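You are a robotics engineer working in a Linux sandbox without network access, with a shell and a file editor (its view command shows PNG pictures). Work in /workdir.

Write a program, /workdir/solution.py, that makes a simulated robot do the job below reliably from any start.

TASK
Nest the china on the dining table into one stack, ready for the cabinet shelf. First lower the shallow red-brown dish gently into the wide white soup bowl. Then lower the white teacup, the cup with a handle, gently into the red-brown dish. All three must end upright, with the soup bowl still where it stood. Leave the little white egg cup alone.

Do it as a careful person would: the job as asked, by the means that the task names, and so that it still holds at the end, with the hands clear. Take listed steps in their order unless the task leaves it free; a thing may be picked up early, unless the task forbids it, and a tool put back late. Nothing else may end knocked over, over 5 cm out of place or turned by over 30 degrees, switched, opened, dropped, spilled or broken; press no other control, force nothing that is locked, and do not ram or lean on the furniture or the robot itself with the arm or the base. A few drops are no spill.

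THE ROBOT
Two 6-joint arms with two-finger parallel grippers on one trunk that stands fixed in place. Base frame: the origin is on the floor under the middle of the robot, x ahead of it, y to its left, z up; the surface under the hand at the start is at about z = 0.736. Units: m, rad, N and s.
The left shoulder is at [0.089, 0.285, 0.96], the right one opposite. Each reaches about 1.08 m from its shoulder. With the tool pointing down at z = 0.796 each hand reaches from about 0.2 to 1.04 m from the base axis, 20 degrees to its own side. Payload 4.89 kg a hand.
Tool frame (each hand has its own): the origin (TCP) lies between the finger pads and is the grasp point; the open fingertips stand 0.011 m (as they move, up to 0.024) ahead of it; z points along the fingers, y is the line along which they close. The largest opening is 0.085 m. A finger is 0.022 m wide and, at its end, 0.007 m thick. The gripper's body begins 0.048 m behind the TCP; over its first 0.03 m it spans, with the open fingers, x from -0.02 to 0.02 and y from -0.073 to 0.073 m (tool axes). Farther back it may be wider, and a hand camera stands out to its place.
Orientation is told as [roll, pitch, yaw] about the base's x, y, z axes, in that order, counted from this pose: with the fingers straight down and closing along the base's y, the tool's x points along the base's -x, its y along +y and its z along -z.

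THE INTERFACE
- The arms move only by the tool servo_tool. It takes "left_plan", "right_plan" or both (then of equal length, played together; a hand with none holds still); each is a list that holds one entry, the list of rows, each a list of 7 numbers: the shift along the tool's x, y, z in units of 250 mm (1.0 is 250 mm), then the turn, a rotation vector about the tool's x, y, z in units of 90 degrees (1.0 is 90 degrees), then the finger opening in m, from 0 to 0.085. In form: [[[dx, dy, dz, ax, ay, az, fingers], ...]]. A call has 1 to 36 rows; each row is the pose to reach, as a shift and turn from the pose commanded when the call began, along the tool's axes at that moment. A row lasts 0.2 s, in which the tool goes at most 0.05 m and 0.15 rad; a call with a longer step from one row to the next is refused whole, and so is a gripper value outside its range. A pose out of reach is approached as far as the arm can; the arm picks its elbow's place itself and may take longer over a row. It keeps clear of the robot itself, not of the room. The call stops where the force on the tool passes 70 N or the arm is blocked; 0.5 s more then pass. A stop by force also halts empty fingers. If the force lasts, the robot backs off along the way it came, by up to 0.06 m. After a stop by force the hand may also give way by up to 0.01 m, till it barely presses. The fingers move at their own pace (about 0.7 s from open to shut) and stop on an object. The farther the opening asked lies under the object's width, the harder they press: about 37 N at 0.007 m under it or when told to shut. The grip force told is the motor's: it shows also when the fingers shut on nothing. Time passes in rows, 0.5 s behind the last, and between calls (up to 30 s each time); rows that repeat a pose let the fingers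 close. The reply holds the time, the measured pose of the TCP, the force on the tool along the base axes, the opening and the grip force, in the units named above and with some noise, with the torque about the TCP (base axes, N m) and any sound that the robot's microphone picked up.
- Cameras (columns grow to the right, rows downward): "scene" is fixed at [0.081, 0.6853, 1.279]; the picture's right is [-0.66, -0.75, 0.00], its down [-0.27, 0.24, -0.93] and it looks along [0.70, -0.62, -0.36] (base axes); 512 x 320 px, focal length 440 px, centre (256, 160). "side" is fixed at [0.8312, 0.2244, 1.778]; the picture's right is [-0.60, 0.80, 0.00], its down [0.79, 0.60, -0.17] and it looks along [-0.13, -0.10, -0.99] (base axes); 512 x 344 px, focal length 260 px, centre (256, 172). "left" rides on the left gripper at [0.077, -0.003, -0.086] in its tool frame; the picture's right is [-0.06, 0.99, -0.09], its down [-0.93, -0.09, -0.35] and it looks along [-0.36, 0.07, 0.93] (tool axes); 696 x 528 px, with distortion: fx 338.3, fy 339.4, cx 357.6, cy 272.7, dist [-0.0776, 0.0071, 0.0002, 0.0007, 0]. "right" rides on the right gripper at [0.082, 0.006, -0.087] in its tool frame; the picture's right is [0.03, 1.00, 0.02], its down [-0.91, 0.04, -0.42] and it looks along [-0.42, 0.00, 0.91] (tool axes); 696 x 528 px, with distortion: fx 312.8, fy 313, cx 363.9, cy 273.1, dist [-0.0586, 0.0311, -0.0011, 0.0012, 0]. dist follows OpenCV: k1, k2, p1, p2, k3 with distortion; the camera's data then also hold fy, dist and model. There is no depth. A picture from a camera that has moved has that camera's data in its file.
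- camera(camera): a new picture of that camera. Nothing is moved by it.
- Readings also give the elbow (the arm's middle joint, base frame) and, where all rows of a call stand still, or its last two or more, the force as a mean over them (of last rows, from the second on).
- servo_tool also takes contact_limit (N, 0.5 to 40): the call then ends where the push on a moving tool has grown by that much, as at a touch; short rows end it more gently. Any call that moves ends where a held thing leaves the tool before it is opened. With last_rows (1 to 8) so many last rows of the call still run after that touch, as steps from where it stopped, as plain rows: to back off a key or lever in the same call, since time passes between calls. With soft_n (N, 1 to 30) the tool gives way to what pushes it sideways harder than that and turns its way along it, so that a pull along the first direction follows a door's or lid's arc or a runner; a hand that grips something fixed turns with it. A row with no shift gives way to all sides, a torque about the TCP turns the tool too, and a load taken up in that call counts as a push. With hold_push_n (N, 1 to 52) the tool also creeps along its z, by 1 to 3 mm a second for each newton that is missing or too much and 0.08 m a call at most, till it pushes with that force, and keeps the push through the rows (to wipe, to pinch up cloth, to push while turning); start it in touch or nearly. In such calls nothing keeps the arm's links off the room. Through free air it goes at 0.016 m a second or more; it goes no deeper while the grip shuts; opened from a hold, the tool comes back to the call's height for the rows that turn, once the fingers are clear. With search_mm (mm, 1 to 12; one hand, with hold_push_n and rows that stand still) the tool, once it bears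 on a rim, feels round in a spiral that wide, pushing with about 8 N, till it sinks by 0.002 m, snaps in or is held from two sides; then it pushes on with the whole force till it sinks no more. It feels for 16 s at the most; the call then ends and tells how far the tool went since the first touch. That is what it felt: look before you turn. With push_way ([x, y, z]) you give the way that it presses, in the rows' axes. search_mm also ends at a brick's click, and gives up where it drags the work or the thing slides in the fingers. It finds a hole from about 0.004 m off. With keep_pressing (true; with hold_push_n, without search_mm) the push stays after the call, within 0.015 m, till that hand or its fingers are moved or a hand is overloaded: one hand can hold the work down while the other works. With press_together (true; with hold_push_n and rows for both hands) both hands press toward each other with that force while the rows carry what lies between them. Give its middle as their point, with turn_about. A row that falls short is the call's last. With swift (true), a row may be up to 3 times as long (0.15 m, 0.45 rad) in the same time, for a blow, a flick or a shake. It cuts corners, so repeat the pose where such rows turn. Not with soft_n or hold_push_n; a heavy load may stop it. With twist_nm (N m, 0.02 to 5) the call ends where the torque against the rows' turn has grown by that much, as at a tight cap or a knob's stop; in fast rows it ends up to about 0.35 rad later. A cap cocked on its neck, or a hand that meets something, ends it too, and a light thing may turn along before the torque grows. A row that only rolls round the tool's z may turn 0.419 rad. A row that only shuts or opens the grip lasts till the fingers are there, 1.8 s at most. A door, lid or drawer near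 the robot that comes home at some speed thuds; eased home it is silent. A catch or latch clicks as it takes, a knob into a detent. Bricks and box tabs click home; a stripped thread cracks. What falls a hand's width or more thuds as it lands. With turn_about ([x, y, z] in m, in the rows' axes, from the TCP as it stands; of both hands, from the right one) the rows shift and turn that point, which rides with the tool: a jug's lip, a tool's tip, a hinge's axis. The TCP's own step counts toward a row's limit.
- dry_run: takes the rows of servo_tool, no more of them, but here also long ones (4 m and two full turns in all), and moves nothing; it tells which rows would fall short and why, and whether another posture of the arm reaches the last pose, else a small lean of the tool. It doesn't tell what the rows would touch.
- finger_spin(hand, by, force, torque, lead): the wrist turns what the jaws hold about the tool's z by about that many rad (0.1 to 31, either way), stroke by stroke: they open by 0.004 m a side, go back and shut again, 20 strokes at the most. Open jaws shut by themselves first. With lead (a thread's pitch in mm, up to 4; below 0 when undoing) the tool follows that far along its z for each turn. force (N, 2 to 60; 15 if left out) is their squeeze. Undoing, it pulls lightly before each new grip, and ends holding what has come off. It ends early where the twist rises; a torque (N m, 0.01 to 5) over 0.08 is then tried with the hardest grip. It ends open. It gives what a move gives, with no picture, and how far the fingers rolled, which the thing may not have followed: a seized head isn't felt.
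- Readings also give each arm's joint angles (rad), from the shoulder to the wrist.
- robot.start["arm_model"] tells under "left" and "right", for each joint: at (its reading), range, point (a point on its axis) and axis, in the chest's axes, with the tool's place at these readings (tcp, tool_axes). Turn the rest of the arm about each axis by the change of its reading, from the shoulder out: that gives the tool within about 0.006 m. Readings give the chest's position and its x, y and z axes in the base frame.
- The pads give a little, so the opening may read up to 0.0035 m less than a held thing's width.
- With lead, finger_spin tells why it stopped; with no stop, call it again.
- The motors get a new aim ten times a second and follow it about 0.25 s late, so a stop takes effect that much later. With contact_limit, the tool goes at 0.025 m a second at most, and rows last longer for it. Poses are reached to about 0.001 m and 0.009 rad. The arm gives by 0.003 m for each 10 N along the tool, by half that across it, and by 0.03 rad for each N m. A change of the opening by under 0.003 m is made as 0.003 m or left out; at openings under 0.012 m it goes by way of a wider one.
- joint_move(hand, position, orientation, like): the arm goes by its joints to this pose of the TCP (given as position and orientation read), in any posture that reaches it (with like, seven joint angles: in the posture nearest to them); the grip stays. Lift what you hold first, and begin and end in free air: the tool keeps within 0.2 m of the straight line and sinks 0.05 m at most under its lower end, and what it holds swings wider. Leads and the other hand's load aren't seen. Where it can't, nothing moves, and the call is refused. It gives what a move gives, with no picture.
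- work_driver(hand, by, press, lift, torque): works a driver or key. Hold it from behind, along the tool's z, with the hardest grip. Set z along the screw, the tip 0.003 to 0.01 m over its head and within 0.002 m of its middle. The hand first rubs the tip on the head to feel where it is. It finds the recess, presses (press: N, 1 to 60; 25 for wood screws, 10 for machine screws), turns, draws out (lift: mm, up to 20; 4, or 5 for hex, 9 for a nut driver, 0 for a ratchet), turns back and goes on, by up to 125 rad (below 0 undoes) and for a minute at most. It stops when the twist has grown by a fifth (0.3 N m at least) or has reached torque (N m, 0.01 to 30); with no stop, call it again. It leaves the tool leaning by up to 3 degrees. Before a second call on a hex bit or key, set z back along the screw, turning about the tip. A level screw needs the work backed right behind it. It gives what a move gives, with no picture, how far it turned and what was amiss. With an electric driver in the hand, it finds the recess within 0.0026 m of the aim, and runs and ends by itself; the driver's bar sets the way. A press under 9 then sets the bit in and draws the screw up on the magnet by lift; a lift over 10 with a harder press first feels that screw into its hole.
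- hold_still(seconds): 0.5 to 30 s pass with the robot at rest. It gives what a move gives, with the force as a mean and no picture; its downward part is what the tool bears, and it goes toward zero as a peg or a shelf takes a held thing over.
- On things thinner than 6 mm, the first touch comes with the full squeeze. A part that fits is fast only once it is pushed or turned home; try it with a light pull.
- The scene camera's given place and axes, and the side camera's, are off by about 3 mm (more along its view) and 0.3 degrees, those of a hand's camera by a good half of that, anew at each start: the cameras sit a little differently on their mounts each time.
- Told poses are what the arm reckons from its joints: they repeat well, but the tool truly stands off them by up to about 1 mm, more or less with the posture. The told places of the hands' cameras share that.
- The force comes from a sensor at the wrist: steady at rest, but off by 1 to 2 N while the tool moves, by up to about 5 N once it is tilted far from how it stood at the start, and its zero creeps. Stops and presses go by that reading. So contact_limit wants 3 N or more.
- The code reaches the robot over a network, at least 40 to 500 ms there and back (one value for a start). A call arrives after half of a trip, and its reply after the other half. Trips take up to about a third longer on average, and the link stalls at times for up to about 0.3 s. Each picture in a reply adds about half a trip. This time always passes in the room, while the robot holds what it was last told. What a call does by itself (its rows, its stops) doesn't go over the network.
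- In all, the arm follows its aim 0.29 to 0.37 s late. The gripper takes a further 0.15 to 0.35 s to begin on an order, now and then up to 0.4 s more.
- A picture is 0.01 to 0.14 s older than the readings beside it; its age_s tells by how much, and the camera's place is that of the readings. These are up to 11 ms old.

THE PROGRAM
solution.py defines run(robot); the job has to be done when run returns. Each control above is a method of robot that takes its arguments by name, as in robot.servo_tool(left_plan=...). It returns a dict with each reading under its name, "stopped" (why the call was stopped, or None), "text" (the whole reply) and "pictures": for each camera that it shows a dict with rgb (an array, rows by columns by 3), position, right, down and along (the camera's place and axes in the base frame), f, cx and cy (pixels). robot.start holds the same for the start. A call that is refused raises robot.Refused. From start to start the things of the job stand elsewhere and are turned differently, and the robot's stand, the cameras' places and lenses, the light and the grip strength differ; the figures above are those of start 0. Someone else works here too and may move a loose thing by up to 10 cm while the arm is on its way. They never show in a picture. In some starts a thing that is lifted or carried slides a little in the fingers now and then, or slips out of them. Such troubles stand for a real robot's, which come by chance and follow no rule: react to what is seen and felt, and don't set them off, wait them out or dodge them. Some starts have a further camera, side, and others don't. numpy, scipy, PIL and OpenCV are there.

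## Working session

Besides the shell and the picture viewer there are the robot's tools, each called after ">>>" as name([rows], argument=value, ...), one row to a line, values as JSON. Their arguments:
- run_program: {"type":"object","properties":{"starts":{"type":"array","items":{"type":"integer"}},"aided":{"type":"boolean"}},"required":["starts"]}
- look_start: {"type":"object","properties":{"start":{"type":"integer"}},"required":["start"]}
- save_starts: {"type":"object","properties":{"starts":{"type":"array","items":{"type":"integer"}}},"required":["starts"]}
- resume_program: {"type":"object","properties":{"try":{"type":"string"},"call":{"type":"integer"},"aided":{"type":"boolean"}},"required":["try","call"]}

Start 0 reads:
time_s: 0.0
left_position: [0.583, 0.3959, 1.0761]
left_orientation: [0.002, 0.0, -0.002]
left_wrist_force: [0.0, 0.0, 0.0]
left_ft_torque: [0.0, 0.0, 0.0]
left_opening: 0.0851
left_grip_force: 0.1
left_joint angles: [-0.213, 0.045, 0.0, 1.696, 1.742, 1.573, -0.213]
left_elbow: [0.0809, 0.4169, 1.3848]
right_position: [0.5437, -0.1358, 1.0727]
right_orientation: [0.0, 0.0, 0.0]
right_wrist_force: [0.0, 0.0, 0.0]
right_ft_torque: [0.0, 0.0, 0.0]
right_opening: 0.0851
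right_grip_force: 0.1
right_joint angles: [0.29, 0.138, 0.0, 1.602, 1.74, 1.571, 0.29]
right_elbow: [0.114, -0.3971, 1.3811]
chest position: [-0.0, -0.0001, 0.96]
chest axes: [[1.0, -0.0002, 0.0], [0.0002, 1.0, 0.0], [0.0, 0.0, 1.0]]
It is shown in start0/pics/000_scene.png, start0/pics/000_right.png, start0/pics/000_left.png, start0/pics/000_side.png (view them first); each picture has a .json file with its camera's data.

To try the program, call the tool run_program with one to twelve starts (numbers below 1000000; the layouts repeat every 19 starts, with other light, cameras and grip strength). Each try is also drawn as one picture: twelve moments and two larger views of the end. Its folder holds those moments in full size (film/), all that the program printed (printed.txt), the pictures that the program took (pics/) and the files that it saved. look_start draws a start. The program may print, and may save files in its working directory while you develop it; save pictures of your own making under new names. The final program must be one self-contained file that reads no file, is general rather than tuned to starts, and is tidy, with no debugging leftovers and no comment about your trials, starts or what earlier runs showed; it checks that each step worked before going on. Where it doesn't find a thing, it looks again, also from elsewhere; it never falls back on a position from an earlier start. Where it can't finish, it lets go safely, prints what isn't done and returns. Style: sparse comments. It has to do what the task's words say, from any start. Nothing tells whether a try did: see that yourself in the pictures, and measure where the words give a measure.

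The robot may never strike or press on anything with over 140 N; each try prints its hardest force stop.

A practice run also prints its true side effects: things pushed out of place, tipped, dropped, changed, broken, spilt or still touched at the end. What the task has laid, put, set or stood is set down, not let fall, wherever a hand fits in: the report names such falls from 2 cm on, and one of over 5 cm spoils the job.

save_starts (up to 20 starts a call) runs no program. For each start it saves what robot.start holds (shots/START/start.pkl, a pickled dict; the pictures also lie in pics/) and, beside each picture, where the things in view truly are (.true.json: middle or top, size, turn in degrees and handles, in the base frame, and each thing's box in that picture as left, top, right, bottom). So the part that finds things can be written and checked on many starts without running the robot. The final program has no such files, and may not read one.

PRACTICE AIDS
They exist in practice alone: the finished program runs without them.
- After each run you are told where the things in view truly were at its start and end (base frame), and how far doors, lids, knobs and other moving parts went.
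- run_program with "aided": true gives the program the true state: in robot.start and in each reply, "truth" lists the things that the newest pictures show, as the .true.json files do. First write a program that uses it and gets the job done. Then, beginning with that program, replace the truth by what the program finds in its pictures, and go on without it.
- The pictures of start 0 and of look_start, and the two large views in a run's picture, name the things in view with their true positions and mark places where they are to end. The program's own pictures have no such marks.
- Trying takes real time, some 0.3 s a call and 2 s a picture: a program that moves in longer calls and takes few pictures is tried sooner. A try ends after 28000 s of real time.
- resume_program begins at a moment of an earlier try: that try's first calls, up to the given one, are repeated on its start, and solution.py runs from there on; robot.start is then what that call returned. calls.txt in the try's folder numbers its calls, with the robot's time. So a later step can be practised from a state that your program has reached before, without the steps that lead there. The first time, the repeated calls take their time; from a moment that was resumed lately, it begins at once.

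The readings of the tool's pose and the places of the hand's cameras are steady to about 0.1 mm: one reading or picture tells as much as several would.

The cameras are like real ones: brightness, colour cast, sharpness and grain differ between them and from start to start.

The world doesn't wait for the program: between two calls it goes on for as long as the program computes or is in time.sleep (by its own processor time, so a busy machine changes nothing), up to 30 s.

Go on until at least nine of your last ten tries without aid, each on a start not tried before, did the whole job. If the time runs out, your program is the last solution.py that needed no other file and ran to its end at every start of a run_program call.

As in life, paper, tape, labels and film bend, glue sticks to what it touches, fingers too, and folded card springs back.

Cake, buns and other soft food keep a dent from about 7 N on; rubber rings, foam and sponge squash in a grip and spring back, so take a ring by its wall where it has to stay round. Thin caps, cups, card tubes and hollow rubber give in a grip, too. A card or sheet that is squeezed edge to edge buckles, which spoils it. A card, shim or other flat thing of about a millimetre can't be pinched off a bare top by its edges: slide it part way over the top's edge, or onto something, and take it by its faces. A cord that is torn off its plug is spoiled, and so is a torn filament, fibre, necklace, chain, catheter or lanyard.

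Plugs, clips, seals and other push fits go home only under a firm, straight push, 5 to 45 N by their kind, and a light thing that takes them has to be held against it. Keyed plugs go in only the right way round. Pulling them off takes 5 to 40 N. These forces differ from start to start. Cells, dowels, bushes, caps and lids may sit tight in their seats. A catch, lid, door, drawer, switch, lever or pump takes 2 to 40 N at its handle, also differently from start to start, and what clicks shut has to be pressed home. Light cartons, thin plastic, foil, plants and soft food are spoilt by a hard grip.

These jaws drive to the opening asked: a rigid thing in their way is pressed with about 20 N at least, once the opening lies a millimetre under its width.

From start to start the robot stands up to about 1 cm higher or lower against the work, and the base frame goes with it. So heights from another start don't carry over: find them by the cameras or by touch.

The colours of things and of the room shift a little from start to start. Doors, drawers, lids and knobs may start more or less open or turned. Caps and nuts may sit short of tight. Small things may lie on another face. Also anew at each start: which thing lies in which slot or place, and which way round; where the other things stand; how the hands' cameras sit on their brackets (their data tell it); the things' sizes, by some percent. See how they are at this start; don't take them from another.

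```bash
cd /workdir; ls -laR . | head -50; for f in start0/pics/*.json; do echo $f; cat $f; echo; done; nproc; python3 -c "import cv2, numpy, scipy; print(cv2.__version__, numpy.__version__, scipy.__version__)"
```

```text
.:
total 16
drwxr-xr-x  4 agent agent 4096 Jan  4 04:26 .
drwxr-xr-x 22 root  root  4096 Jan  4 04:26 ..
drwxr-xr-x  2 agent agent 4096 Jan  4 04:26 pics
drwxr-xr-x  3 agent agent 4096 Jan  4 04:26 start0

./pics:
total 8
drwxr-xr-x 2 agent agent 4096 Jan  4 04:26 .
drwxr-xr-x 4 agent agent 4096 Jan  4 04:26 ..

./start0:
total 12
drwxr-xr-x 3 agent agent 4096 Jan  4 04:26 .
drwxr-xr-x 4 agent agent 4096 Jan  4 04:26 ..
drwxr-xr-x 2 agent agent 4096 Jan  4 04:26 pics

./start0/pics:
total 1520
drwxr-xr-x 2 agent agent   4096 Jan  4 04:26 .
drwxr-xr-x 3 agent agent   4096 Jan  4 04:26 ..
-rw-r--r-- 1 agent agent    276 Jan  1  1970 000_left.json
-rw-r--r-- 1 agent agent 503455 Jan  1  1970 000_left.png
-rw-r--r-- 1 agent agent    277 Jan  1  1970 000_right.json
-rw-r--r-- 1 agent agent 550200 Jan  1  1970 000_right.png
-rw-r--r-- 1 agent agent    193 Jan  1  1970 000_scene.json
-rw-r--r-- 1 agent agent 226899 Jan  1  1970 000_scene.png
-rw-r--r-- 1 agent agent    197 Jan  1  1970 000_side.json
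-rw-r--r-- 1 agent agent 244103 Jan  1  1970 000_side.png
start0/pics/000_left.json
{"position": [0.5064, 0.3925, 1.1623], "right": [0.0586, 0.9937, 0.0955], "down": [0.9314, -0.0889, 0.3531], "along": [0.3594, 0.0683, -0.9307], "f": 338.3, "cx": 357.6, "cy": 272.7, "fy": 339.4, "dist": [-0.0776, 0.0071, 0.0002, 0.0007, 0], "model": "radial", "age_s": 0.038}
start0/pics/000_right.json
{"position": [0.4602, -0.1305, 1.1603], "right": [-0.0351, 0.9993, -0.017], "down": [0.9063, 0.039, 0.4208], "along": [0.4211, -0.0007, -0.907], "f": 312.8, "cx": 363.9, "cy": 273.1, "fy": 313.0, "dist": [-0.0586, 0.0311, -0.0011, 0.0012, 0], "model": "radial", "age_s": 0.028}
start0/pics/000_scene.json
{"position": [0.081, 0.6853, 1.279], "right": [-0.6602, -0.7511, 0.0], "down": [-0.2704, 0.2377, -0.933], "along": [0.7007, -0.616, -0.36], "f": 439.6, "cx": 256.0, "cy": 160.0, "age_s": 0.045}
start0/pics/000_side.json
{"position": [0.8312, 0.2244, 1.778], "right": [-0.6048, 0.7964, 0.0], "down": [0.7852, 0.5963, -0.1674], "along": [-0.1333, -0.1012, -0.9859], "f": 260.3, "cx": 256.0, "cy": 172.0, "age_s": 0.051}
2
4.12.0 2.3.5 1.16.1
```

View /workdir/start0/pics/000_scene.png

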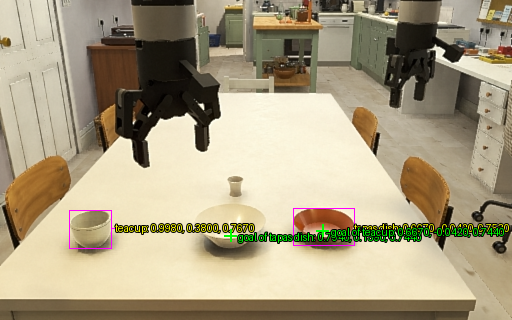

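View /workdir/start0/pics/000_right.png

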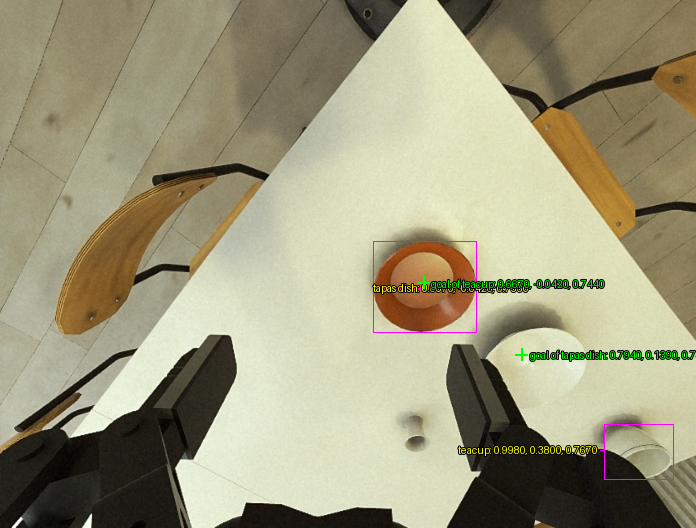

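View /workdir/start0/pics/000_left.png

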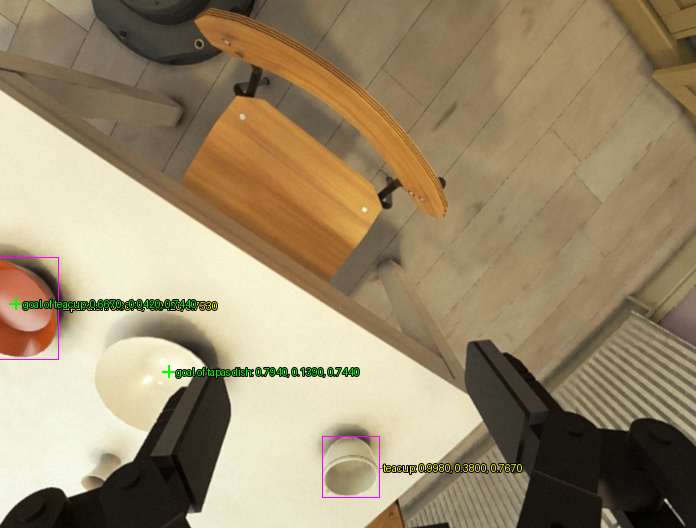

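View /workdir/start0/pics/000_side.png

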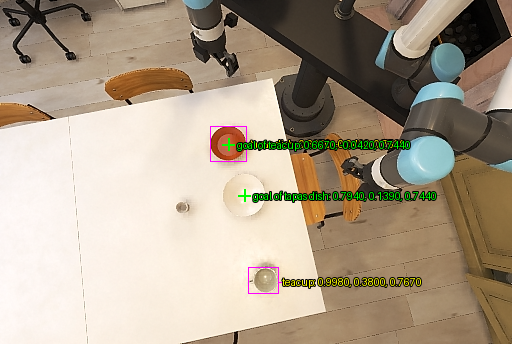

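>>> save_starts(starts=[0,1,2,3,4,5,6,7,8,9,10,11,12,13,14,15,16,17,18,19])

```text
shots/0: start.pkl, pics/000_scene.true.json, pics/000_right.true.json, pics/000_left.true.json, pics/000_side.true.json
shots/1: start.pkl, pics/000_scene.true.json, pics/000_right.true.json, pics/000_left.true.json, pics/000_side.true.json
shots/2: start.pkl, pics/000_scene.true.json, pics/000_right.true.json, pics/000_left.true.json, pics/000_side.true.json
shots/3: start.pkl, pics/000_scene.true.json, pics/000_right.true.json, pics/000_left.true.json, pics/000_side.true.json
shots/4: start.pkl, pics/000_scene.true.json, pics/000_right.true.json, pics/000_left.true.json, pics/000_side.true.json
shots/5: start.pkl, pics/000_scene.true.json, pics/000_right.true.json, pics/000_left.true.json, pics/000_side.true.json
shots/6: start.pkl, pics/000_scene.true.json, pics/000_right.true.json, pics/000_left.true.json, pics/000_side.true.json
shots/7: start.pkl, pics/000_scene.true.json, pics/000_right.true.json, pics/000_left.true.json, pics/000_side.true.json
shots/8: start.pkl, pics/000_scene.true.json, pics/000_right.true.json, pics/000_left.true.json, pics/000_side.true.json
shots/9: start.pkl, pics/000_scene.true.json, pics/000_right.true.json, pics/000_left.true.json, pics/000_side.true.json
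shots/10: start.pkl, pics/000_scene.true.json, pics/000_right.true.json, pics/000_left.true.json, pics/000_side.true.json
shots/11: start.pkl, pics/000_scene.true.json, pics/000_right.true.json, pics/000_left.true.json, pics/000_side.true.json
shots/12: start.pkl, pics/000_scene.true.json, pics/000_right.true.json, pics/000_left.true.json, pics/000_side.true.json
shots/13: start.pkl, pics/000_scene.true.json, pics/000_right.true.json, pics/000_left.true.json, pics/000_side.true.json
shots/14: start.pkl, pics/000_scene.true.json, pics/000_right.true.json, pics/000_left.true.json, pics/000_side.true.json
shots/15: start.pkl, pics/000_scene.true.json, pics/000_right.true.json, pics/000_left.true.json, pics/000_side.true.json
shots/16: start.pkl, pics/000_scene.true.json, pics/000_right.true.json, pics/000_left.true.json, pics/000_side.true.json
shots/17: start.pkl, pics/000_scene.true.json, pics/000_right.true.json, pics/000_left.true.json, pics/000_side.true.json
shots/18: start.pkl, pics/000_scene.true.json, pics/000_right.true.json, pics/000_left.true.json, pics/000_side.true.json
shots/19: start.pkl, pics/000_scene.true.json, pics/000_right.true.json, pics/000_left.true.json, pics/000_side.true.json
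```

```bash
cd /workdir; ls shots/0 shots/0/pics; for f in shots/0/pics/*.true.json; do echo $f; cat $f; echo; done; python3 -c "
import pickle
s=pickle.load(open('shots/0/start.pkl','rb'))
for k,v in s.items():
    if k=='pictures':
        for c,p in v.items(): print(c,{a:(b if a!='rgb' else b.shape) for a,b in p.items()})
    else: print(k,repr(v))
"
```

```text
shots/0:
pics
start.pkl

shots/0/pics:
000_left.json
000_left.png
000_left.true.json
000_right.json
000_right.png
000_right.true.json
000_scene.json
000_scene.png
000_scene.true.json
000_side.json
000_side.png
000_side.true.json
shots/0/pics/000_left.true.json
{"time_s": 0.0, "things": [{"name": "tapas dish", "centre": [0.667, -0.042, 0.753], "size": [0.144, 0.144, 0.034], "yaw": 40.0, "tilt": 0, "foot_top_z": [0.736, 0.77], "box": [-22, 257, 58, 359]}, {"name": "soup bowl", "top": [0.794, 0.139, 0.741], "size": [0.064, 0.064], "yaw": 55.0}, {"name": "teacup", "centre": [0.998, 0.38, 0.767], "size": [0.112, 0.088, 0.062], "yaw": -40.0, "tilt": 0, "foot_top_z": [0.736, 0.798], "box": [322, 436, 379, 497]}, {"name": "terracotta dish", "top": [0.667, -0.042, 0.741], "size": [0.076, 0.076], "yaw": 40.0}]}
shots/0/pics/000_right.true.json
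{"time_s": 0.0, "things": [{"name": "tapas dish", "centre": [0.667, -0.042, 0.753], "size": [0.144, 0.144, 0.034], "yaw": 40.0, "tilt": 0, "foot_top_z": [0.736, 0.77], "box": [373, 241, 476, 332]}, {"name": "soup bowl", "top": [0.794, 0.139, 0.741], "size": [0.064, 0.064], "yaw": 55.0}, {"name": "teacup", "centre": [0.998, 0.38, 0.767], "size": [0.112, 0.088, 0.062], "yaw": -40.0, "tilt": 0, "foot_top_z": [0.736, 0.798], "box": [604, 424, 673, 479]}, {"name": "terracotta dish", "top": [0.667, -0.042, 0.741], "size": [0.076, 0.076], "yaw": 40.0}]}
shots/0/pics/000_scene.true.json
{"time_s": 0.0, "things": [{"name": "tapas dish", "centre": [0.667, -0.042, 0.753], "size": [0.144, 0.144, 0.034], "yaw": 40.0, "tilt": 0, "foot_top_z": [0.736, 0.77], "box": [293, 208, 354, 245]}, {"name": "soup bowl", "top": [0.794, 0.139, 0.741], "size": [0.064, 0.064], "yaw": 55.0}, {"name": "teacup", "centre": [0.998, 0.38, 0.767], "size": [0.112, 0.088, 0.062], "yaw": -40.0, "tilt": 0, "foot_top_z": [0.736, 0.798], "box": [69, 210, 111, 248]}, {"name": "terracotta dish", "top": [0.667, -0.042, 0.741], "size": [0.076, 0.076], "yaw": 40.0}]}
shots/0/pics/000_side.true.json
{"time_s": 0.0, "things": [{"name": "tapas dish", "centre": [0.667, -0.042, 0.753], "size": [0.144, 0.144, 0.034], "yaw": 40.0, "tilt": 0, "foot_top_z": [0.736, 0.77], "box": [210, 126, 246, 161]}, {"name": "soup bowl", "top": [0.794, 0.139, 0.741], "size": [0.064, 0.064], "yaw": 55.0}, {"name": "teacup", "centre": [0.998, 0.38, 0.767], "size": [0.112, 0.088, 0.062], "yaw": -40.0, "tilt": 0, "foot_top_z": [0.736, 0.798], "box": [248, 267, 278, 293]}, {"name": "terracotta dish", "top": [0.667, -0.042, 0.741], "size": [0.076, 0.076], "yaw": 40.0}]}
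stopped None
text 'time_s: 0.0\nleft_position: [0.583, 0.3959, 1.0761]\nleft_orientation: [0.002, 0.0, -0.002]\nleft_wrist_force: [0.0, 0.0, 0.0]\nleft_ft_torque: [0.0, 0.0, 0.0]\nleft_opening: 0.0851\nleft_grip_force: 0.1\nleft_joint angles: [-0.213, 0.045, 0.0, 1.696, 1.742, 1.573, -0.213]\nleft_elbow: [0.0809, 0.4169, 1.3848]\nright_position: [0.5437, -0.1358, 1.0727]\nright_orientation: [0.0, 0.0, 0.0]\nright_wrist_force: [0.0, 0.0, 0.0]\nright_ft_torque: [0.0, 0.0, 0.0]\nright_opening: 0.0851\nright_grip_force: 0.1\nright_joint angles: [0.29, 0.138, 0.0, 1.602, 1.74, 1.571, 0.29]\nright_elbow: [0.114, -0.3971, 1.3811]\nchest position: [-0.0, -0.0001, 0.96]\nchest axes: [[1.0, -0.0002, 0.0], [0.0002, 1.0, 0.0], [0.0, 0.0, 1.0]]'
time_s 0.0
left_position [0.583, 0.3959, 1.0761]
left_orientation [0.002, 0.0, -0.002]
left_wrist_force [0.0, 0.0, 0.0]
left_ft_torque [0.0, 0.0, 0.0]
left_opening 0.0851
left_grip_force 0.1
left_joint angles [-0.213, 0.045, 0.0, 1.696, 1.742, 1.573, -0.213]
left_elbow [0.0809, 0.4169, 1.3848]
right_position [0.5437, -0.1358, 1.0727]
right_orientation [0.0, 0.0, 0.0]
right_wrist_force [0.0, 0.0, 0.0]
right_ft_torque [0.0, 0.0, 0.0]
right_opening 0.0851
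right_grip_force 0.1
right_joint angles [0.29, 0.138, 0.0, 1.602, 1.74, 1.571, 0.29]
right_elbow [0.114, -0.3971, 1.3811]
chest position [-0.0, -0.0001, 0.96]
chest axes [[1.0, -0.0002, 0.0], [0.0002, 1.0, 0.0], [0.0, 0.0, 1.0]]
scene {'position': array([0.081 , 0.6853, 1.279 ]), 'right': array([-0.6602, -0.7511,  0.    ]), 'down': array([-0.2704,  0.2377, -0.933 ]), 'along': array([ 0.7007, -0.616 , -0.36  ]), 'f': 439.6, 'cx': 256.0, 'cy': 160.0, 'age_s': 0.045, 'rgb': (320, 512, 3)}
right {'position': array([ 0.4602, -0.1305,  1.1603]), 'right': array([-0.0351,  0.9993, -0.017 ]), 'down': array([0.9063, 0.039 , 0.4208]), 'along': array([ 4.211e-01, -7.000e-04, -9.070e-01]), 'f': 312.8, 'cx': 363.9, 'cy': 273.1, 'fy': 313.0, 'dist': array([-0.0586,  0.0311, -0.0011,  0.0012,  0.    ]), 'model': 'radial', 'age_s': 0.028, 'rgb': (528, 696, 3)}
left {'position': array([0.5064, 0.3925, 1.1623]), 'right': array([0.0586, 0.9937, 0.0955]), 'down': array([ 0.9314, -0.0889,  0.3531]), 'along': array([ 0.3594,  0.0683, -0.9307]), 'f': 338.3, 'cx': 357.6, 'cy': 272.7, 'fy': 339.4, 'dist': array([-0.0776,  0.0071,  0.0002,  0.0007,  0.    ]), 'model': 'radial', 'age_s': 0.038, 'rgb': (528, 696, 3)}
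side {'position': array([0.8312, 0.2244, 1.778 ]), 'right': array([-0.6048,  0.7964,  0.    ]), 'down': array([ 0.7852,  0.5963, -0.1674]), 'along': array([-0.1333, -0.1012, -0.9859]), 'f': 260.3, 'cx': 256.0, 'cy': 172.0, 'age_s': 0.051, 'rgb': (344, 512, 3)}
arm_model {'left': {'at': [-0.21223, 0.04573, 0.0, 1.69576, 1.74254, 1.57237, -0.21293], 'range': [[-2.96706, 2.96706], [-1.65806, 1.95477], [0.0, 0.0], [0.03491, 2.86234], [-1.15192, 4.76475], [-2.96706, 2.96706], [-3.05433, 3.05433]], 'point': [[0.06, 0.42, 0.0], [0.0891, 0.2851, 0.0], [0.0891, 0.2851, 0.0], [0.0804, 0.4172, 0.4246], [0.4581, 0.4986, 0.358], [0.4848, 0.3745, 0.358], [0.5827, 0.3957, 0.2581]], 'axis': [[0.0, 0.0, -1.0], [-0.2107, 0.9776, 0.0], [0.0, 0.0, 0.0], [-0.2107, 0.9776, 0.0], [0.2107, -0.9776, 0.0], [0.9776, 0.2107, 0.001], [-0.0007, -0.0017, 1.0]], 'slides': [False, False, False, False, False, False, False], 'tcp': [0.5828, 0.396, 0.1161], 'tool_axes': [[-1.0, 0.0007, -0.0007], [0.0007, 1.0, 0.0017], [0.0007, 0.0017, -1.0]]}, 'right': {'at': [0.28955, 0.13736, 0.0, 1.60291, 1.74062, 1.57045, 0.28955], 'range': [[-2.96706, 2.96706], [-1.65806, 1.95477], [0.0, 0.0], [0.03491, 2.86234], [-1.15192, 4.76475], [-2.96706, 2.96706], [-3.05433, 3.05433]], 'point': [[0.06, -0.42, 0.0], [0.0206, -0.2877, 0.0], [0.0206, -0.2877, 0.0], [0.1138, -0.3967, 0.421], [0.4841, -0.2863, 0.3548], [0.4478, -0.1646, 0.3548], [0.5437, -0.136, 0.2549]], 'axis': [[0.0, 0.0, 1.0], [-0.2855, 0.9584, 0.0], [0.0, 0.0, 0.0], [-0.2855, 0.9584, 0.0], [0.2855, -0.9584, 0.0], [-0.9584, -0.2855, -0.0002], [0.0001, 0.0003, -1.0]], 'slides': [False, False, False, False, False, False, False], 'tcp': [0.5437, -0.136, 0.1128], 'tool_axes': [[-1.0, -0.0001, -0.0001], [-0.0001, 1.0, 0.0003], [0.0001, 0.0003, -1.0]]}}
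```

```bash
cd /workdir; cat > summ.py <<'E'
import pickle,json,glob,numpy as np,sys
for i in range(20):
    s=pickle.load(open(f'shots/{i}/start.pkl','rb'))
    th={}
    for f in glob.glob(f'shots/{i}/pics/*.true.json'):
        for t in json.load(open(f))['things']: th[t['name']]=t
    print(i,list(s['pictures']),s['left_position'],s['right_position'], s['left_orientation'],s['right_orientation'])
    for n,t in sorted(th.items()): print('    ',n,{k:v for k,v in t.items() if k not in('name','box')})
    print('     scene',s['scene']['position'],s['scene']['f'],s['scene']['rgb'].shape, 'L',s['left']['f'],s['left']['rgb'].shape,'R',s['right']['f'])
E
python3 summ.py
```

```text
0 ['scene', 'right', 'left', 'side'] [0.583, 0.3959, 1.0761] [0.5437, -0.1358, 1.0727] [0.002, 0.0, -0.002] [0.0, 0.0, 0.0]
     soup bowl {'top': [0.794, 0.139, 0.741], 'size': [0.064, 0.064], 'yaw': 55.0}
     tapas dish {'centre': [0.667, -0.042, 0.753], 'size': [0.144, 0.144, 0.034], 'yaw': 40.0, 'tilt': 0, 'foot_top_z': [0.736, 0.77]}
     teacup {'centre': [0.998, 0.38, 0.767], 'size': [0.112, 0.088, 0.062], 'yaw': -40.0, 'tilt': 0, 'foot_top_z': [0.736, 0.798]}
     terracotta dish {'top': [0.667, -0.042, 0.741], 'size': [0.076, 0.076], 'yaw': 40.0}Traceback (most recent call last):
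  File "/workdir/summ.py", line 9, in <module>
    print('     scene',s['scene']['position'],s['scene']['f'],s['scene']['rgb'].shape, 'L',s['left']['f'],s['left']['rgb'].shape,'R',s['right']['f'])
                       ~^^^^^^^^^
KeyError: 'scene'
```

```bash
cd /workdir; cat > mont.py <<'E'
import cv2,numpy as np,pickle
for cam in ['scene','side','left','right']:
    ims=[]
    for i in range(20):
        s=pickle.load(open(f'shots/{i}/start.pkl','rb'))
        if cam in s['pictures']:
            im=cv2.resize(s['pictures'][cam]['rgb'][:,:,::-1],(480,320),interpolation=cv2.INTER_AREA)
        else: im=np.zeros((320,480,3),np.uint8)
        im=im.copy();cv2.putText(im,str(i),(5,25),0,0.9,(0,0,255),2)
        ims.append(im)
    cv2.imwrite(f'm_{cam}.png',np.vstack([np.hstack(ims[r*4:r*4+4]) for r in range(5)]))
E
python3 mont.py
```

```text
(no output)
```

```bash
cd /workdir; sed -i "s/s\['scene'\]/s['pictures']['scene']/g; s/s\['left'\]/s['pictures']['left']/g; s/s\['right'\]/s['pictures']['right']/g" summ.py; python3 summ.py | grep -v terracotta
```

```text
0 ['scene', 'right', 'left', 'side'] [0.583, 0.3959, 1.0761] [0.5437, -0.1358, 1.0727] [0.002, 0.0, -0.002] [0.0, 0.0, 0.0]
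     soup bowl {'top': [0.794, 0.139, 0.741], 'size': [0.064, 0.064], 'yaw': 55.0}
     tapas dish {'centre': [0.667, -0.042, 0.753], 'size': [0.144, 0.144, 0.034], 'yaw': 40.0, 'tilt': 0, 'foot_top_z': [0.736, 0.77]}
     teacup {'centre': [0.998, 0.38, 0.767], 'size': [0.112, 0.088, 0.062], 'yaw': -40.0, 'tilt': 0, 'foot_top_z': [0.736, 0.798]}
     scene [0.081  0.6853 1.279 ] 439.6 (320, 512, 3) L 338.3 (528, 696, 3) R 312.8
1 ['scene', 'right', 'left', 'side'] [0.5115, 0.2279, 1.1012] [0.6917, -0.2968, 1.0579] [0.0, 0.002, 0.002] [0.0, 0.0, 0.0]
     soup bowl {'top': [0.823, 0.085, 0.75], 'size': [0.064, 0.064], 'yaw': 54.0}
     tapas dish {'centre': [0.492, -0.118, 0.762], 'size': [0.144, 0.144, 0.034], 'yaw': 138.0, 'tilt': 0, 'foot_top_z': [0.745, 0.779]}
     teacup {'centre': [1.039, 0.13, 0.776], 'size': [0.112, 0.088, 0.062], 'yaw': 57.0, 'tilt': 0, 'foot_top_z': [0.745, 0.807]}
     scene [1.528  0.2305 1.1702] 407.8 (320, 512, 3) L 303.0 (528, 696, 3) R 336.6
2 ['scene', 'right', 'left', 'side'] [0.6358, 0.2928, 1.0105] [0.6214, -0.2165, 1.107] [0.0, 0.0, 0.0] [0.0, 0.0, 0.0]
     soup bowl {'centre': [0.809, 0.079, 0.763], 'size': [0.164, 0.164, 0.052], 'yaw': 51.0, 'tilt': 0, 'foot_top_z': [0.737, 0.789]}
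     tapas dish {'centre': [0.47, -0.083, 0.754], 'size': [0.144, 0.144, 0.034], 'yaw': 127.0, 'tilt': 0, 'foot_top_z': [0.737, 0.771]}
     teacup {'centre': [1.096, 0.319, 0.768], 'size': [0.112, 0.088, 0.062], 'yaw': 112.0, 'tilt': 0, 'foot_top_z': [0.737, 0.799]}
     scene [0.3417 0.9751 1.2202] 378.1 (320, 512, 3) L 339.8 (528, 696, 3) R 343.4
3 ['scene', 'right', 'left', 'side'] [0.6064, 0.2438, 1.0668] [0.5874, -0.1883, 1.0631] [-0.002, 0.0, -0.001] [0.0, 0.0, -0.002]
     soup bowl {'centre': [0.766, 0.079, 0.761], 'size': [0.164, 0.164, 0.052], 'yaw': 44.0, 'tilt': 0, 'foot_top_z': [0.735, 0.787]}
     tapas dish {'centre': [0.406, -0.142, 0.752], 'size': [0.144, 0.144, 0.034], 'yaw': 19.0, 'tilt': 0, 'foot_top_z': [0.735, 0.769]}
     teacup {'centre': [1.039, 0.34, 0.766], 'size': [0.112, 0.088, 0.062], 'yaw': 62.0, 'tilt': 0, 'foot_top_z': [0.735, 0.797]}
     scene [1.4136 0.6808 1.2259] 363.3 (320, 512, 3) L 282.7 (528, 696, 3) R 332.4
4 ['scene', 'right', 'left', 'side'] [0.5276, 0.189, 1.0045] [0.5863, -0.2362, 1.0061] [0.0, 0.0, 0.0] [0.0, 0.0, 0.0]
     soup bowl {'centre': [0.796, 0.138, 0.767], 'size': [0.164, 0.164, 0.052], 'yaw': 67.0, 'tilt': 0, 'foot_top_z': [0.741, 0.793]}
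     tapas dish {'centre': [0.515, -0.123, 0.758], 'size': [0.144, 0.144, 0.034], 'yaw': -27.0, 'tilt': 0, 'foot_top_z': [0.741, 0.776]}
     teacup {'centre': [1.002, 0.224, 0.772], 'size': [0.112, 0.088, 0.062], 'yaw': 47.0, 'tilt': 0, 'foot_top_z': [0.741, 0.804]}
     scene [ 0.0557 -0.5608  1.1986] 406.8 (320, 512, 3) L 337.7 (528, 696, 3) R 336.5
5 ['scene', 'right', 'left', 'side'] [0.5119, 0.2286, 1.0695] [0.6304, -0.385, 1.1099] [0.0, -0.002, 0.0] [-0.002, -0.002, 0.0]
     soup bowl {'top': [0.842, 0.049, 0.741], 'size': [0.064, 0.064], 'yaw': 27.0}
     tapas dish {'centre': [0.67, -0.118, 0.753], 'size': [0.144, 0.144, 0.034], 'yaw': 57.0, 'tilt': 0, 'foot_top_z': [0.736, 0.77]}
     teacup {'centre': [1.001, -0.029, 0.767], 'size': [0.112, 0.088, 0.062], 'yaw': 131.0, 'tilt': 0, 'foot_top_z': [0.736, 0.799]}
     scene [ 1.4696 -0.86    1.3086] 439.6 (320, 512, 3) L 293.1 (528, 696, 3) R 297.2
6 ['scene', 'right', 'left', 'side'] [0.7152, 0.3247, 1.0201] [0.5793, -0.2481, 1.0109] [-0.002, -0.002, 0.0] [0.0, -0.002, 0.0]
     egg cup {'centre': [0.881, -0.155, 0.757], 'size': [0.043, 0.043, 0.043], 'yaw': -32.0, 'tilt': 0, 'foot_top_z': [0.735, 0.778]}
     soup bowl {'centre': [0.847, 0.075, 0.761], 'size': [0.164, 0.164, 0.052], 'yaw': 20.0, 'tilt': 0, 'foot_top_z': [0.735, 0.787]}
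     tapas dish {'centre': [0.624, 0.04, 0.752], 'size': [0.144, 0.144, 0.034], 'yaw': 18.0, 'tilt': 0, 'foot_top_z': [0.735, 0.769]}
     teacup {'centre': [0.956, -0.089, 0.766], 'size': [0.112, 0.088, 0.062], 'yaw': 89.0, 'tilt': 0, 'foot_top_z': [0.735, 0.797]}
     scene [1.3517 0.3799 1.2071] 426.2 (320, 512, 3) L 288.6 (528, 696, 3) R 305.4
7 ['scene', 'right', 'left', 'side'] [0.5297, 0.1829, 1.1098] [0.6577, -0.2753, 1.022] [0.0, 0.0, 0.0] [0.0, 0.0, 0.0]
     soup bowl {'centre': [0.795, 0.104, 0.769], 'size': [0.164, 0.164, 0.052], 'yaw': 50.0, 'tilt': 0, 'foot_top_z': [0.743, 0.795]}
     tapas dish {'centre': [0.483, -0.155, 0.76], 'size': [0.144, 0.144, 0.034], 'yaw': 33.0, 'tilt': 0, 'foot_top_z': [0.743, 0.777]}
     teacup {'centre': [1.029, 0.186, 0.774], 'size': [0.112, 0.088, 0.062], 'yaw': 58.0, 'tilt': 0, 'foot_top_z': [0.743, 0.805]}
     scene [1.3484 0.6061 1.2091] 386.2 (320, 512, 3) L 348.2 (528, 696, 3) R 293.5
8 ['scene', 'right', 'left', 'side'] [0.527, 0.1901, 1.0696] [0.6345, -0.3164, 1.0934] [0.0, 0.0, 0.0] [0.0, -0.002, 0.0]
     soup bowl {'centre': [0.778, 0.076, 0.761], 'size': [0.164, 0.164, 0.052], 'yaw': 35.0, 'tilt': 0, 'foot_top_z': [0.735, 0.787]}
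     tapas dish {'centre': [0.426, -0.133, 0.752], 'size': [0.144, 0.144, 0.034], 'yaw': 42.0, 'tilt': 0, 'foot_top_z': [0.735, 0.77]}
     teacup {'centre': [0.998, 0.136, 0.766], 'size': [0.112, 0.088, 0.062], 'yaw': 36.0, 'tilt': 0, 'foot_top_z': [0.735, 0.798]}
     scene [ 1.3296 -0.5485  1.2844] 439.6 (320, 512, 3) L 354.8 (528, 696, 3) R 290.8
9 ['scene', 'right', 'left', 'side'] [0.6787, 0.3768, 1.0664] [0.5993, -0.1841, 1.0734] [0.0, 0.0, 0.0] [0.0, 0.0, 0.0]
     soup bowl {'centre': [0.757, 0.157, 0.764], 'size': [0.164, 0.164, 0.052], 'yaw': 60.0, 'tilt': 0, 'foot_top_z': [0.738, 0.79]}
     tapas dish {'centre': [0.6, -0.013, 0.756], 'size': [0.144, 0.144, 0.034], 'yaw': 65.0, 'tilt': 0, 'foot_top_z': [0.738, 0.773]}
     teacup {'centre': [0.955, 0.42, 0.77], 'size': [0.112, 0.088, 0.062], 'yaw': 51.0, 'tilt': 0, 'foot_top_z': [0.738, 0.801]}
     scene [0.299  0.8972 1.2462] 426.3 (320, 512, 3) L 367.6 (528, 696, 3) R 297.6
10 ['scene', 'right', 'left', 'side'] [0.5416, 0.1454, 1.0337] [0.5979, -0.3826, 1.0136] [0.0, -0.002, 0.0] [-0.002, 0.0, 0.0]
     soup bowl {'centre': [0.842, 0.06, 0.768], 'size': [0.164, 0.164, 0.052], 'yaw': 24.0, 'tilt': 0, 'foot_top_z': [0.742, 0.794]}
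     tapas dish {'centre': [0.48, -0.155, 0.759], 'size': [0.144, 0.144, 0.034], 'yaw': 18.0, 'tilt': 0, 'foot_top_z': [0.742, 0.776]}
     teacup {'centre': [1.029, -0.013, 0.773], 'size': [0.112, 0.088, 0.062], 'yaw': -62.0, 'tilt': 0, 'foot_top_z': [0.742, 0.805]}
     scene [1.5158 0.0188 1.218 ] 403.3 (320, 512, 3) L 328.8 (528, 696, 3) R 346.0
11 ['scene', 'right', 'left', 'side'] [0.6283, 0.2712, 1.0136] [0.5198, -0.2077, 1.0905] [0.0, 0.002, -0.002] [0.001, 0.0, 0.002]
     soup bowl {'centre': [0.776, 0.1, 0.773], 'size': [0.164, 0.164, 0.052], 'yaw': 26.0, 'tilt': 0, 'foot_top_z': [0.747, 0.799]}
     tapas dish {'centre': [0.426, -0.139, 0.764], 'size': [0.144, 0.144, 0.034], 'yaw': 122.0, 'tilt': 0, 'foot_top_z': [0.747, 0.782]}
     teacup {'centre': [0.981, 0.38, 0.778], 'size': [0.112, 0.088, 0.062], 'yaw': -170.0, 'tilt': 0, 'foot_top_z': [0.747, 0.81]}
     scene [0.814  0.9888 1.3434] 386.0 (320, 512, 3) L 314.5 (528, 696, 3) R 393.2
12 ['scene', 'right', 'left', 'side'] [0.5831, 0.2074, 1.0103] [0.6531, -0.2649, 1.0859] [0.0, 0.0, 0.0] [0.0, 0.0, 0.0]
     soup bowl {'centre': [0.82, 0.067, 0.764], 'size': [0.164, 0.164, 0.052], 'yaw': 41.0, 'tilt': 0, 'foot_top_z': [0.738, 0.79]}
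     tapas dish {'centre': [0.669, -0.094, 0.755], 'size': [0.144, 0.144, 0.034], 'yaw': 32.0, 'tilt': 0, 'foot_top_z': [0.738, 0.772]}
     teacup {'centre': [1.006, 0.015, 0.769], 'size': [0.112, 0.088, 0.062], 'yaw': -127.0, 'tilt': 0, 'foot_top_z': [0.738, 0.8]}
     scene [1.4106 0.2867 1.1881] 394.9 (320, 512, 3) L 332.9 (528, 696, 3) R 387.8
13 ['scene', 'right', 'left', 'side'] [0.5368, 0.3502, 1.0037] [0.5479, -0.1195, 1.0193] [0.0, 0.0, 0.0] [0.0, 0.0, 0.0]
     soup bowl {'centre': [0.759, 0.229, 0.764], 'size': [0.164, 0.164, 0.052], 'yaw': 42.0, 'tilt': 0, 'foot_top_z': [0.738, 0.79]}
     tapas dish {'centre': [0.633, 0.049, 0.755], 'size': [0.144, 0.144, 0.034], 'yaw': 59.0, 'tilt': 0, 'foot_top_z': [0.738, 0.772]}
     teacup {'centre': [0.983, 0.534, 0.769], 'size': [0.112, 0.088, 0.062], 'yaw': 113.0, 'tilt': 0, 'foot_top_z': [0.738, 0.8]}
     scene [ 0.8159 -0.6018  1.0813] 439.6 (320, 512, 3) L 301.8 (528, 696, 3) R 404.7
14 ['scene', 'right', 'left', 'side'] [0.658, 0.3503, 1.0715] [0.6174, -0.2535, 1.0908] [0.0, 0.0, 0.0] [0.0, 0.0, 0.0]
     soup bowl {'centre': [0.803, 0.099, 0.767], 'size': [0.164, 0.164, 0.052], 'yaw': 51.0, 'tilt': 0, 'foot_top_z': [0.741, 0.793]}
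     tapas dish {'centre': [0.446, -0.093, 0.759], 'size': [0.144, 0.144, 0.034], 'yaw': 50.0, 'tilt': 0, 'foot_top_z': [0.741, 0.776]}
     teacup {'centre': [1.015, 0.154, 0.773], 'size': [0.112, 0.088, 0.062], 'yaw': 26.0, 'tilt': 0, 'foot_top_z': [0.741, 0.804]}
     scene [1.2254 0.6584 1.3042] 370.0 (320, 512, 3) L 355.9 (528, 696, 3) R 343.0
15 ['scene', 'right', 'left', 'side'] [0.6452, 0.3534, 1.0843] [0.5396, -0.1524, 1.0115] [0.0, 0.0, 0.0] [0.0, 0.0, 0.0]
     soup bowl {'centre': [0.82, 0.182, 0.767], 'size': [0.164, 0.164, 0.052], 'yaw': 61.0, 'tilt': 0, 'foot_top_z': [0.741, 0.793]}
     tapas dish {'centre': [0.672, -0.009, 0.758], 'size': [0.144, 0.144, 0.034], 'yaw': 33.0, 'tilt': 0, 'foot_top_z': [0.741, 0.775]}
     teacup {'centre': [1.013, 0.134, 0.772], 'size': [0.112, 0.088, 0.062], 'yaw': 143.0, 'tilt': 0, 'foot_top_z': [0.741, 0.803]}
     scene [1.3764 0.4121 1.2381] 386.0 (320, 512, 3) L 330.2 (528, 696, 3) R 316.7
16 ['scene', 'right', 'left', 'side'] [0.5477, 0.4131, 1.0403] [0.4727, -0.0342, 1.1026] [0.0, 0.0, 0.0] [0.0, 0.0, 0.0]
     soup bowl {'centre': [0.776, 0.232, 0.772], 'size': [0.164, 0.164, 0.052], 'yaw': 58.0, 'tilt': 0, 'foot_top_z': [0.746, 0.798]}
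     tapas dish {'centre': [0.468, -0.019, 0.763], 'size': [0.144, 0.144, 0.034], 'yaw': 161.0, 'tilt': 0, 'foot_top_z': [0.746, 0.78]}
     teacup {'centre': [0.875, 0.554, 0.777], 'size': [0.112, 0.088, 0.062], 'yaw': 47.0, 'tilt': 0, 'foot_top_z': [0.746, 0.808]}
     scene [1.8116 0.0324 1.4067] 439.6 (320, 512, 3) L 335.3 (528, 696, 3) R 349.1
17 ['scene', 'right', 'left', 'side'] [0.6139, 0.2676, 1.0623] [0.5883, -0.1747, 1.1044] [0.0, -0.002, 0.0] [-0.002, 0.0, 0.0]
     soup bowl {'centre': [0.82, 0.118, 0.758], 'size': [0.164, 0.164, 0.052], 'yaw': 55.0, 'tilt': 0, 'foot_top_z': [0.732, 0.784]}
     tapas dish {'centre': [0.473, -0.105, 0.749], 'size': [0.144, 0.144, 0.034], 'yaw': 7.0, 'tilt': 0, 'foot_top_z': [0.732, 0.766]}
     teacup {'centre': [1.034, 0.165, 0.763], 'size': [0.112, 0.088, 0.062], 'yaw': 57.0, 'tilt': 0, 'foot_top_z': [0.732, 0.794]}
     scene [ 1.4208 -0.41    1.1965] 439.6 (320, 512, 3) L 305.3 (528, 696, 3) R 333.3
18 ['scene', 'right', 'left', 'side'] [0.5437, 0.1386, 1.0897] [0.6104, -0.372, 1.0221] [0.0, -0.001, 0.002] [0.0, -0.002, 0.001]
     soup bowl {'centre': [0.824, 0.029, 0.762], 'size': [0.164, 0.164, 0.052], 'yaw': 54.0, 'tilt': 0, 'foot_top_z': [0.736, 0.788]}
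     tapas dish {'centre': [0.456, -0.155, 0.753], 'size': [0.144, 0.144, 0.034], 'yaw': -97.0, 'tilt': 0, 'foot_top_z': [0.736, 0.77]}
     teacup {'centre': [1.023, 0.086, 0.767], 'size': [0.112, 0.088, 0.062], 'yaw': 44.0, 'tilt': 0, 'foot_top_z': [0.736, 0.798]}
     scene [ 0.1163 -0.7684  1.1056] 439.6 (320, 512, 3) L 290.2 (528, 696, 3) R 306.8
19 ['scene', 'right', 'left', 'side'] [0.5845, 0.2832, 1.0096] [0.5511, -0.1033, 1.0954] [0.002, 0.0, 0.0] [0.002, 0.0, 0.001]
     soup bowl {'centre': [0.794, 0.139, 0.762], 'size': [0.164, 0.164, 0.052], 'yaw': 55.0, 'tilt': 0, 'foot_top_z': [0.736, 0.788]}
     tapas dish {'centre': [0.667, -0.042, 0.753], 'size': [0.144, 0.144, 0.034], 'yaw': 40.0, 'tilt': 0, 'foot_top_z': [0.736, 0.77]}
     teacup {'centre': [0.998, 0.38, 0.767], 'size': [0.112, 0.088, 0.062], 'yaw': -40.0, 'tilt': 0, 'foot_top_z': [0.736, 0.798]}
     scene [ 0.8315 -0.6686  1.0863] 432.1 (320, 512, 3) L 412.1 (528, 696, 3) R 356.0
```

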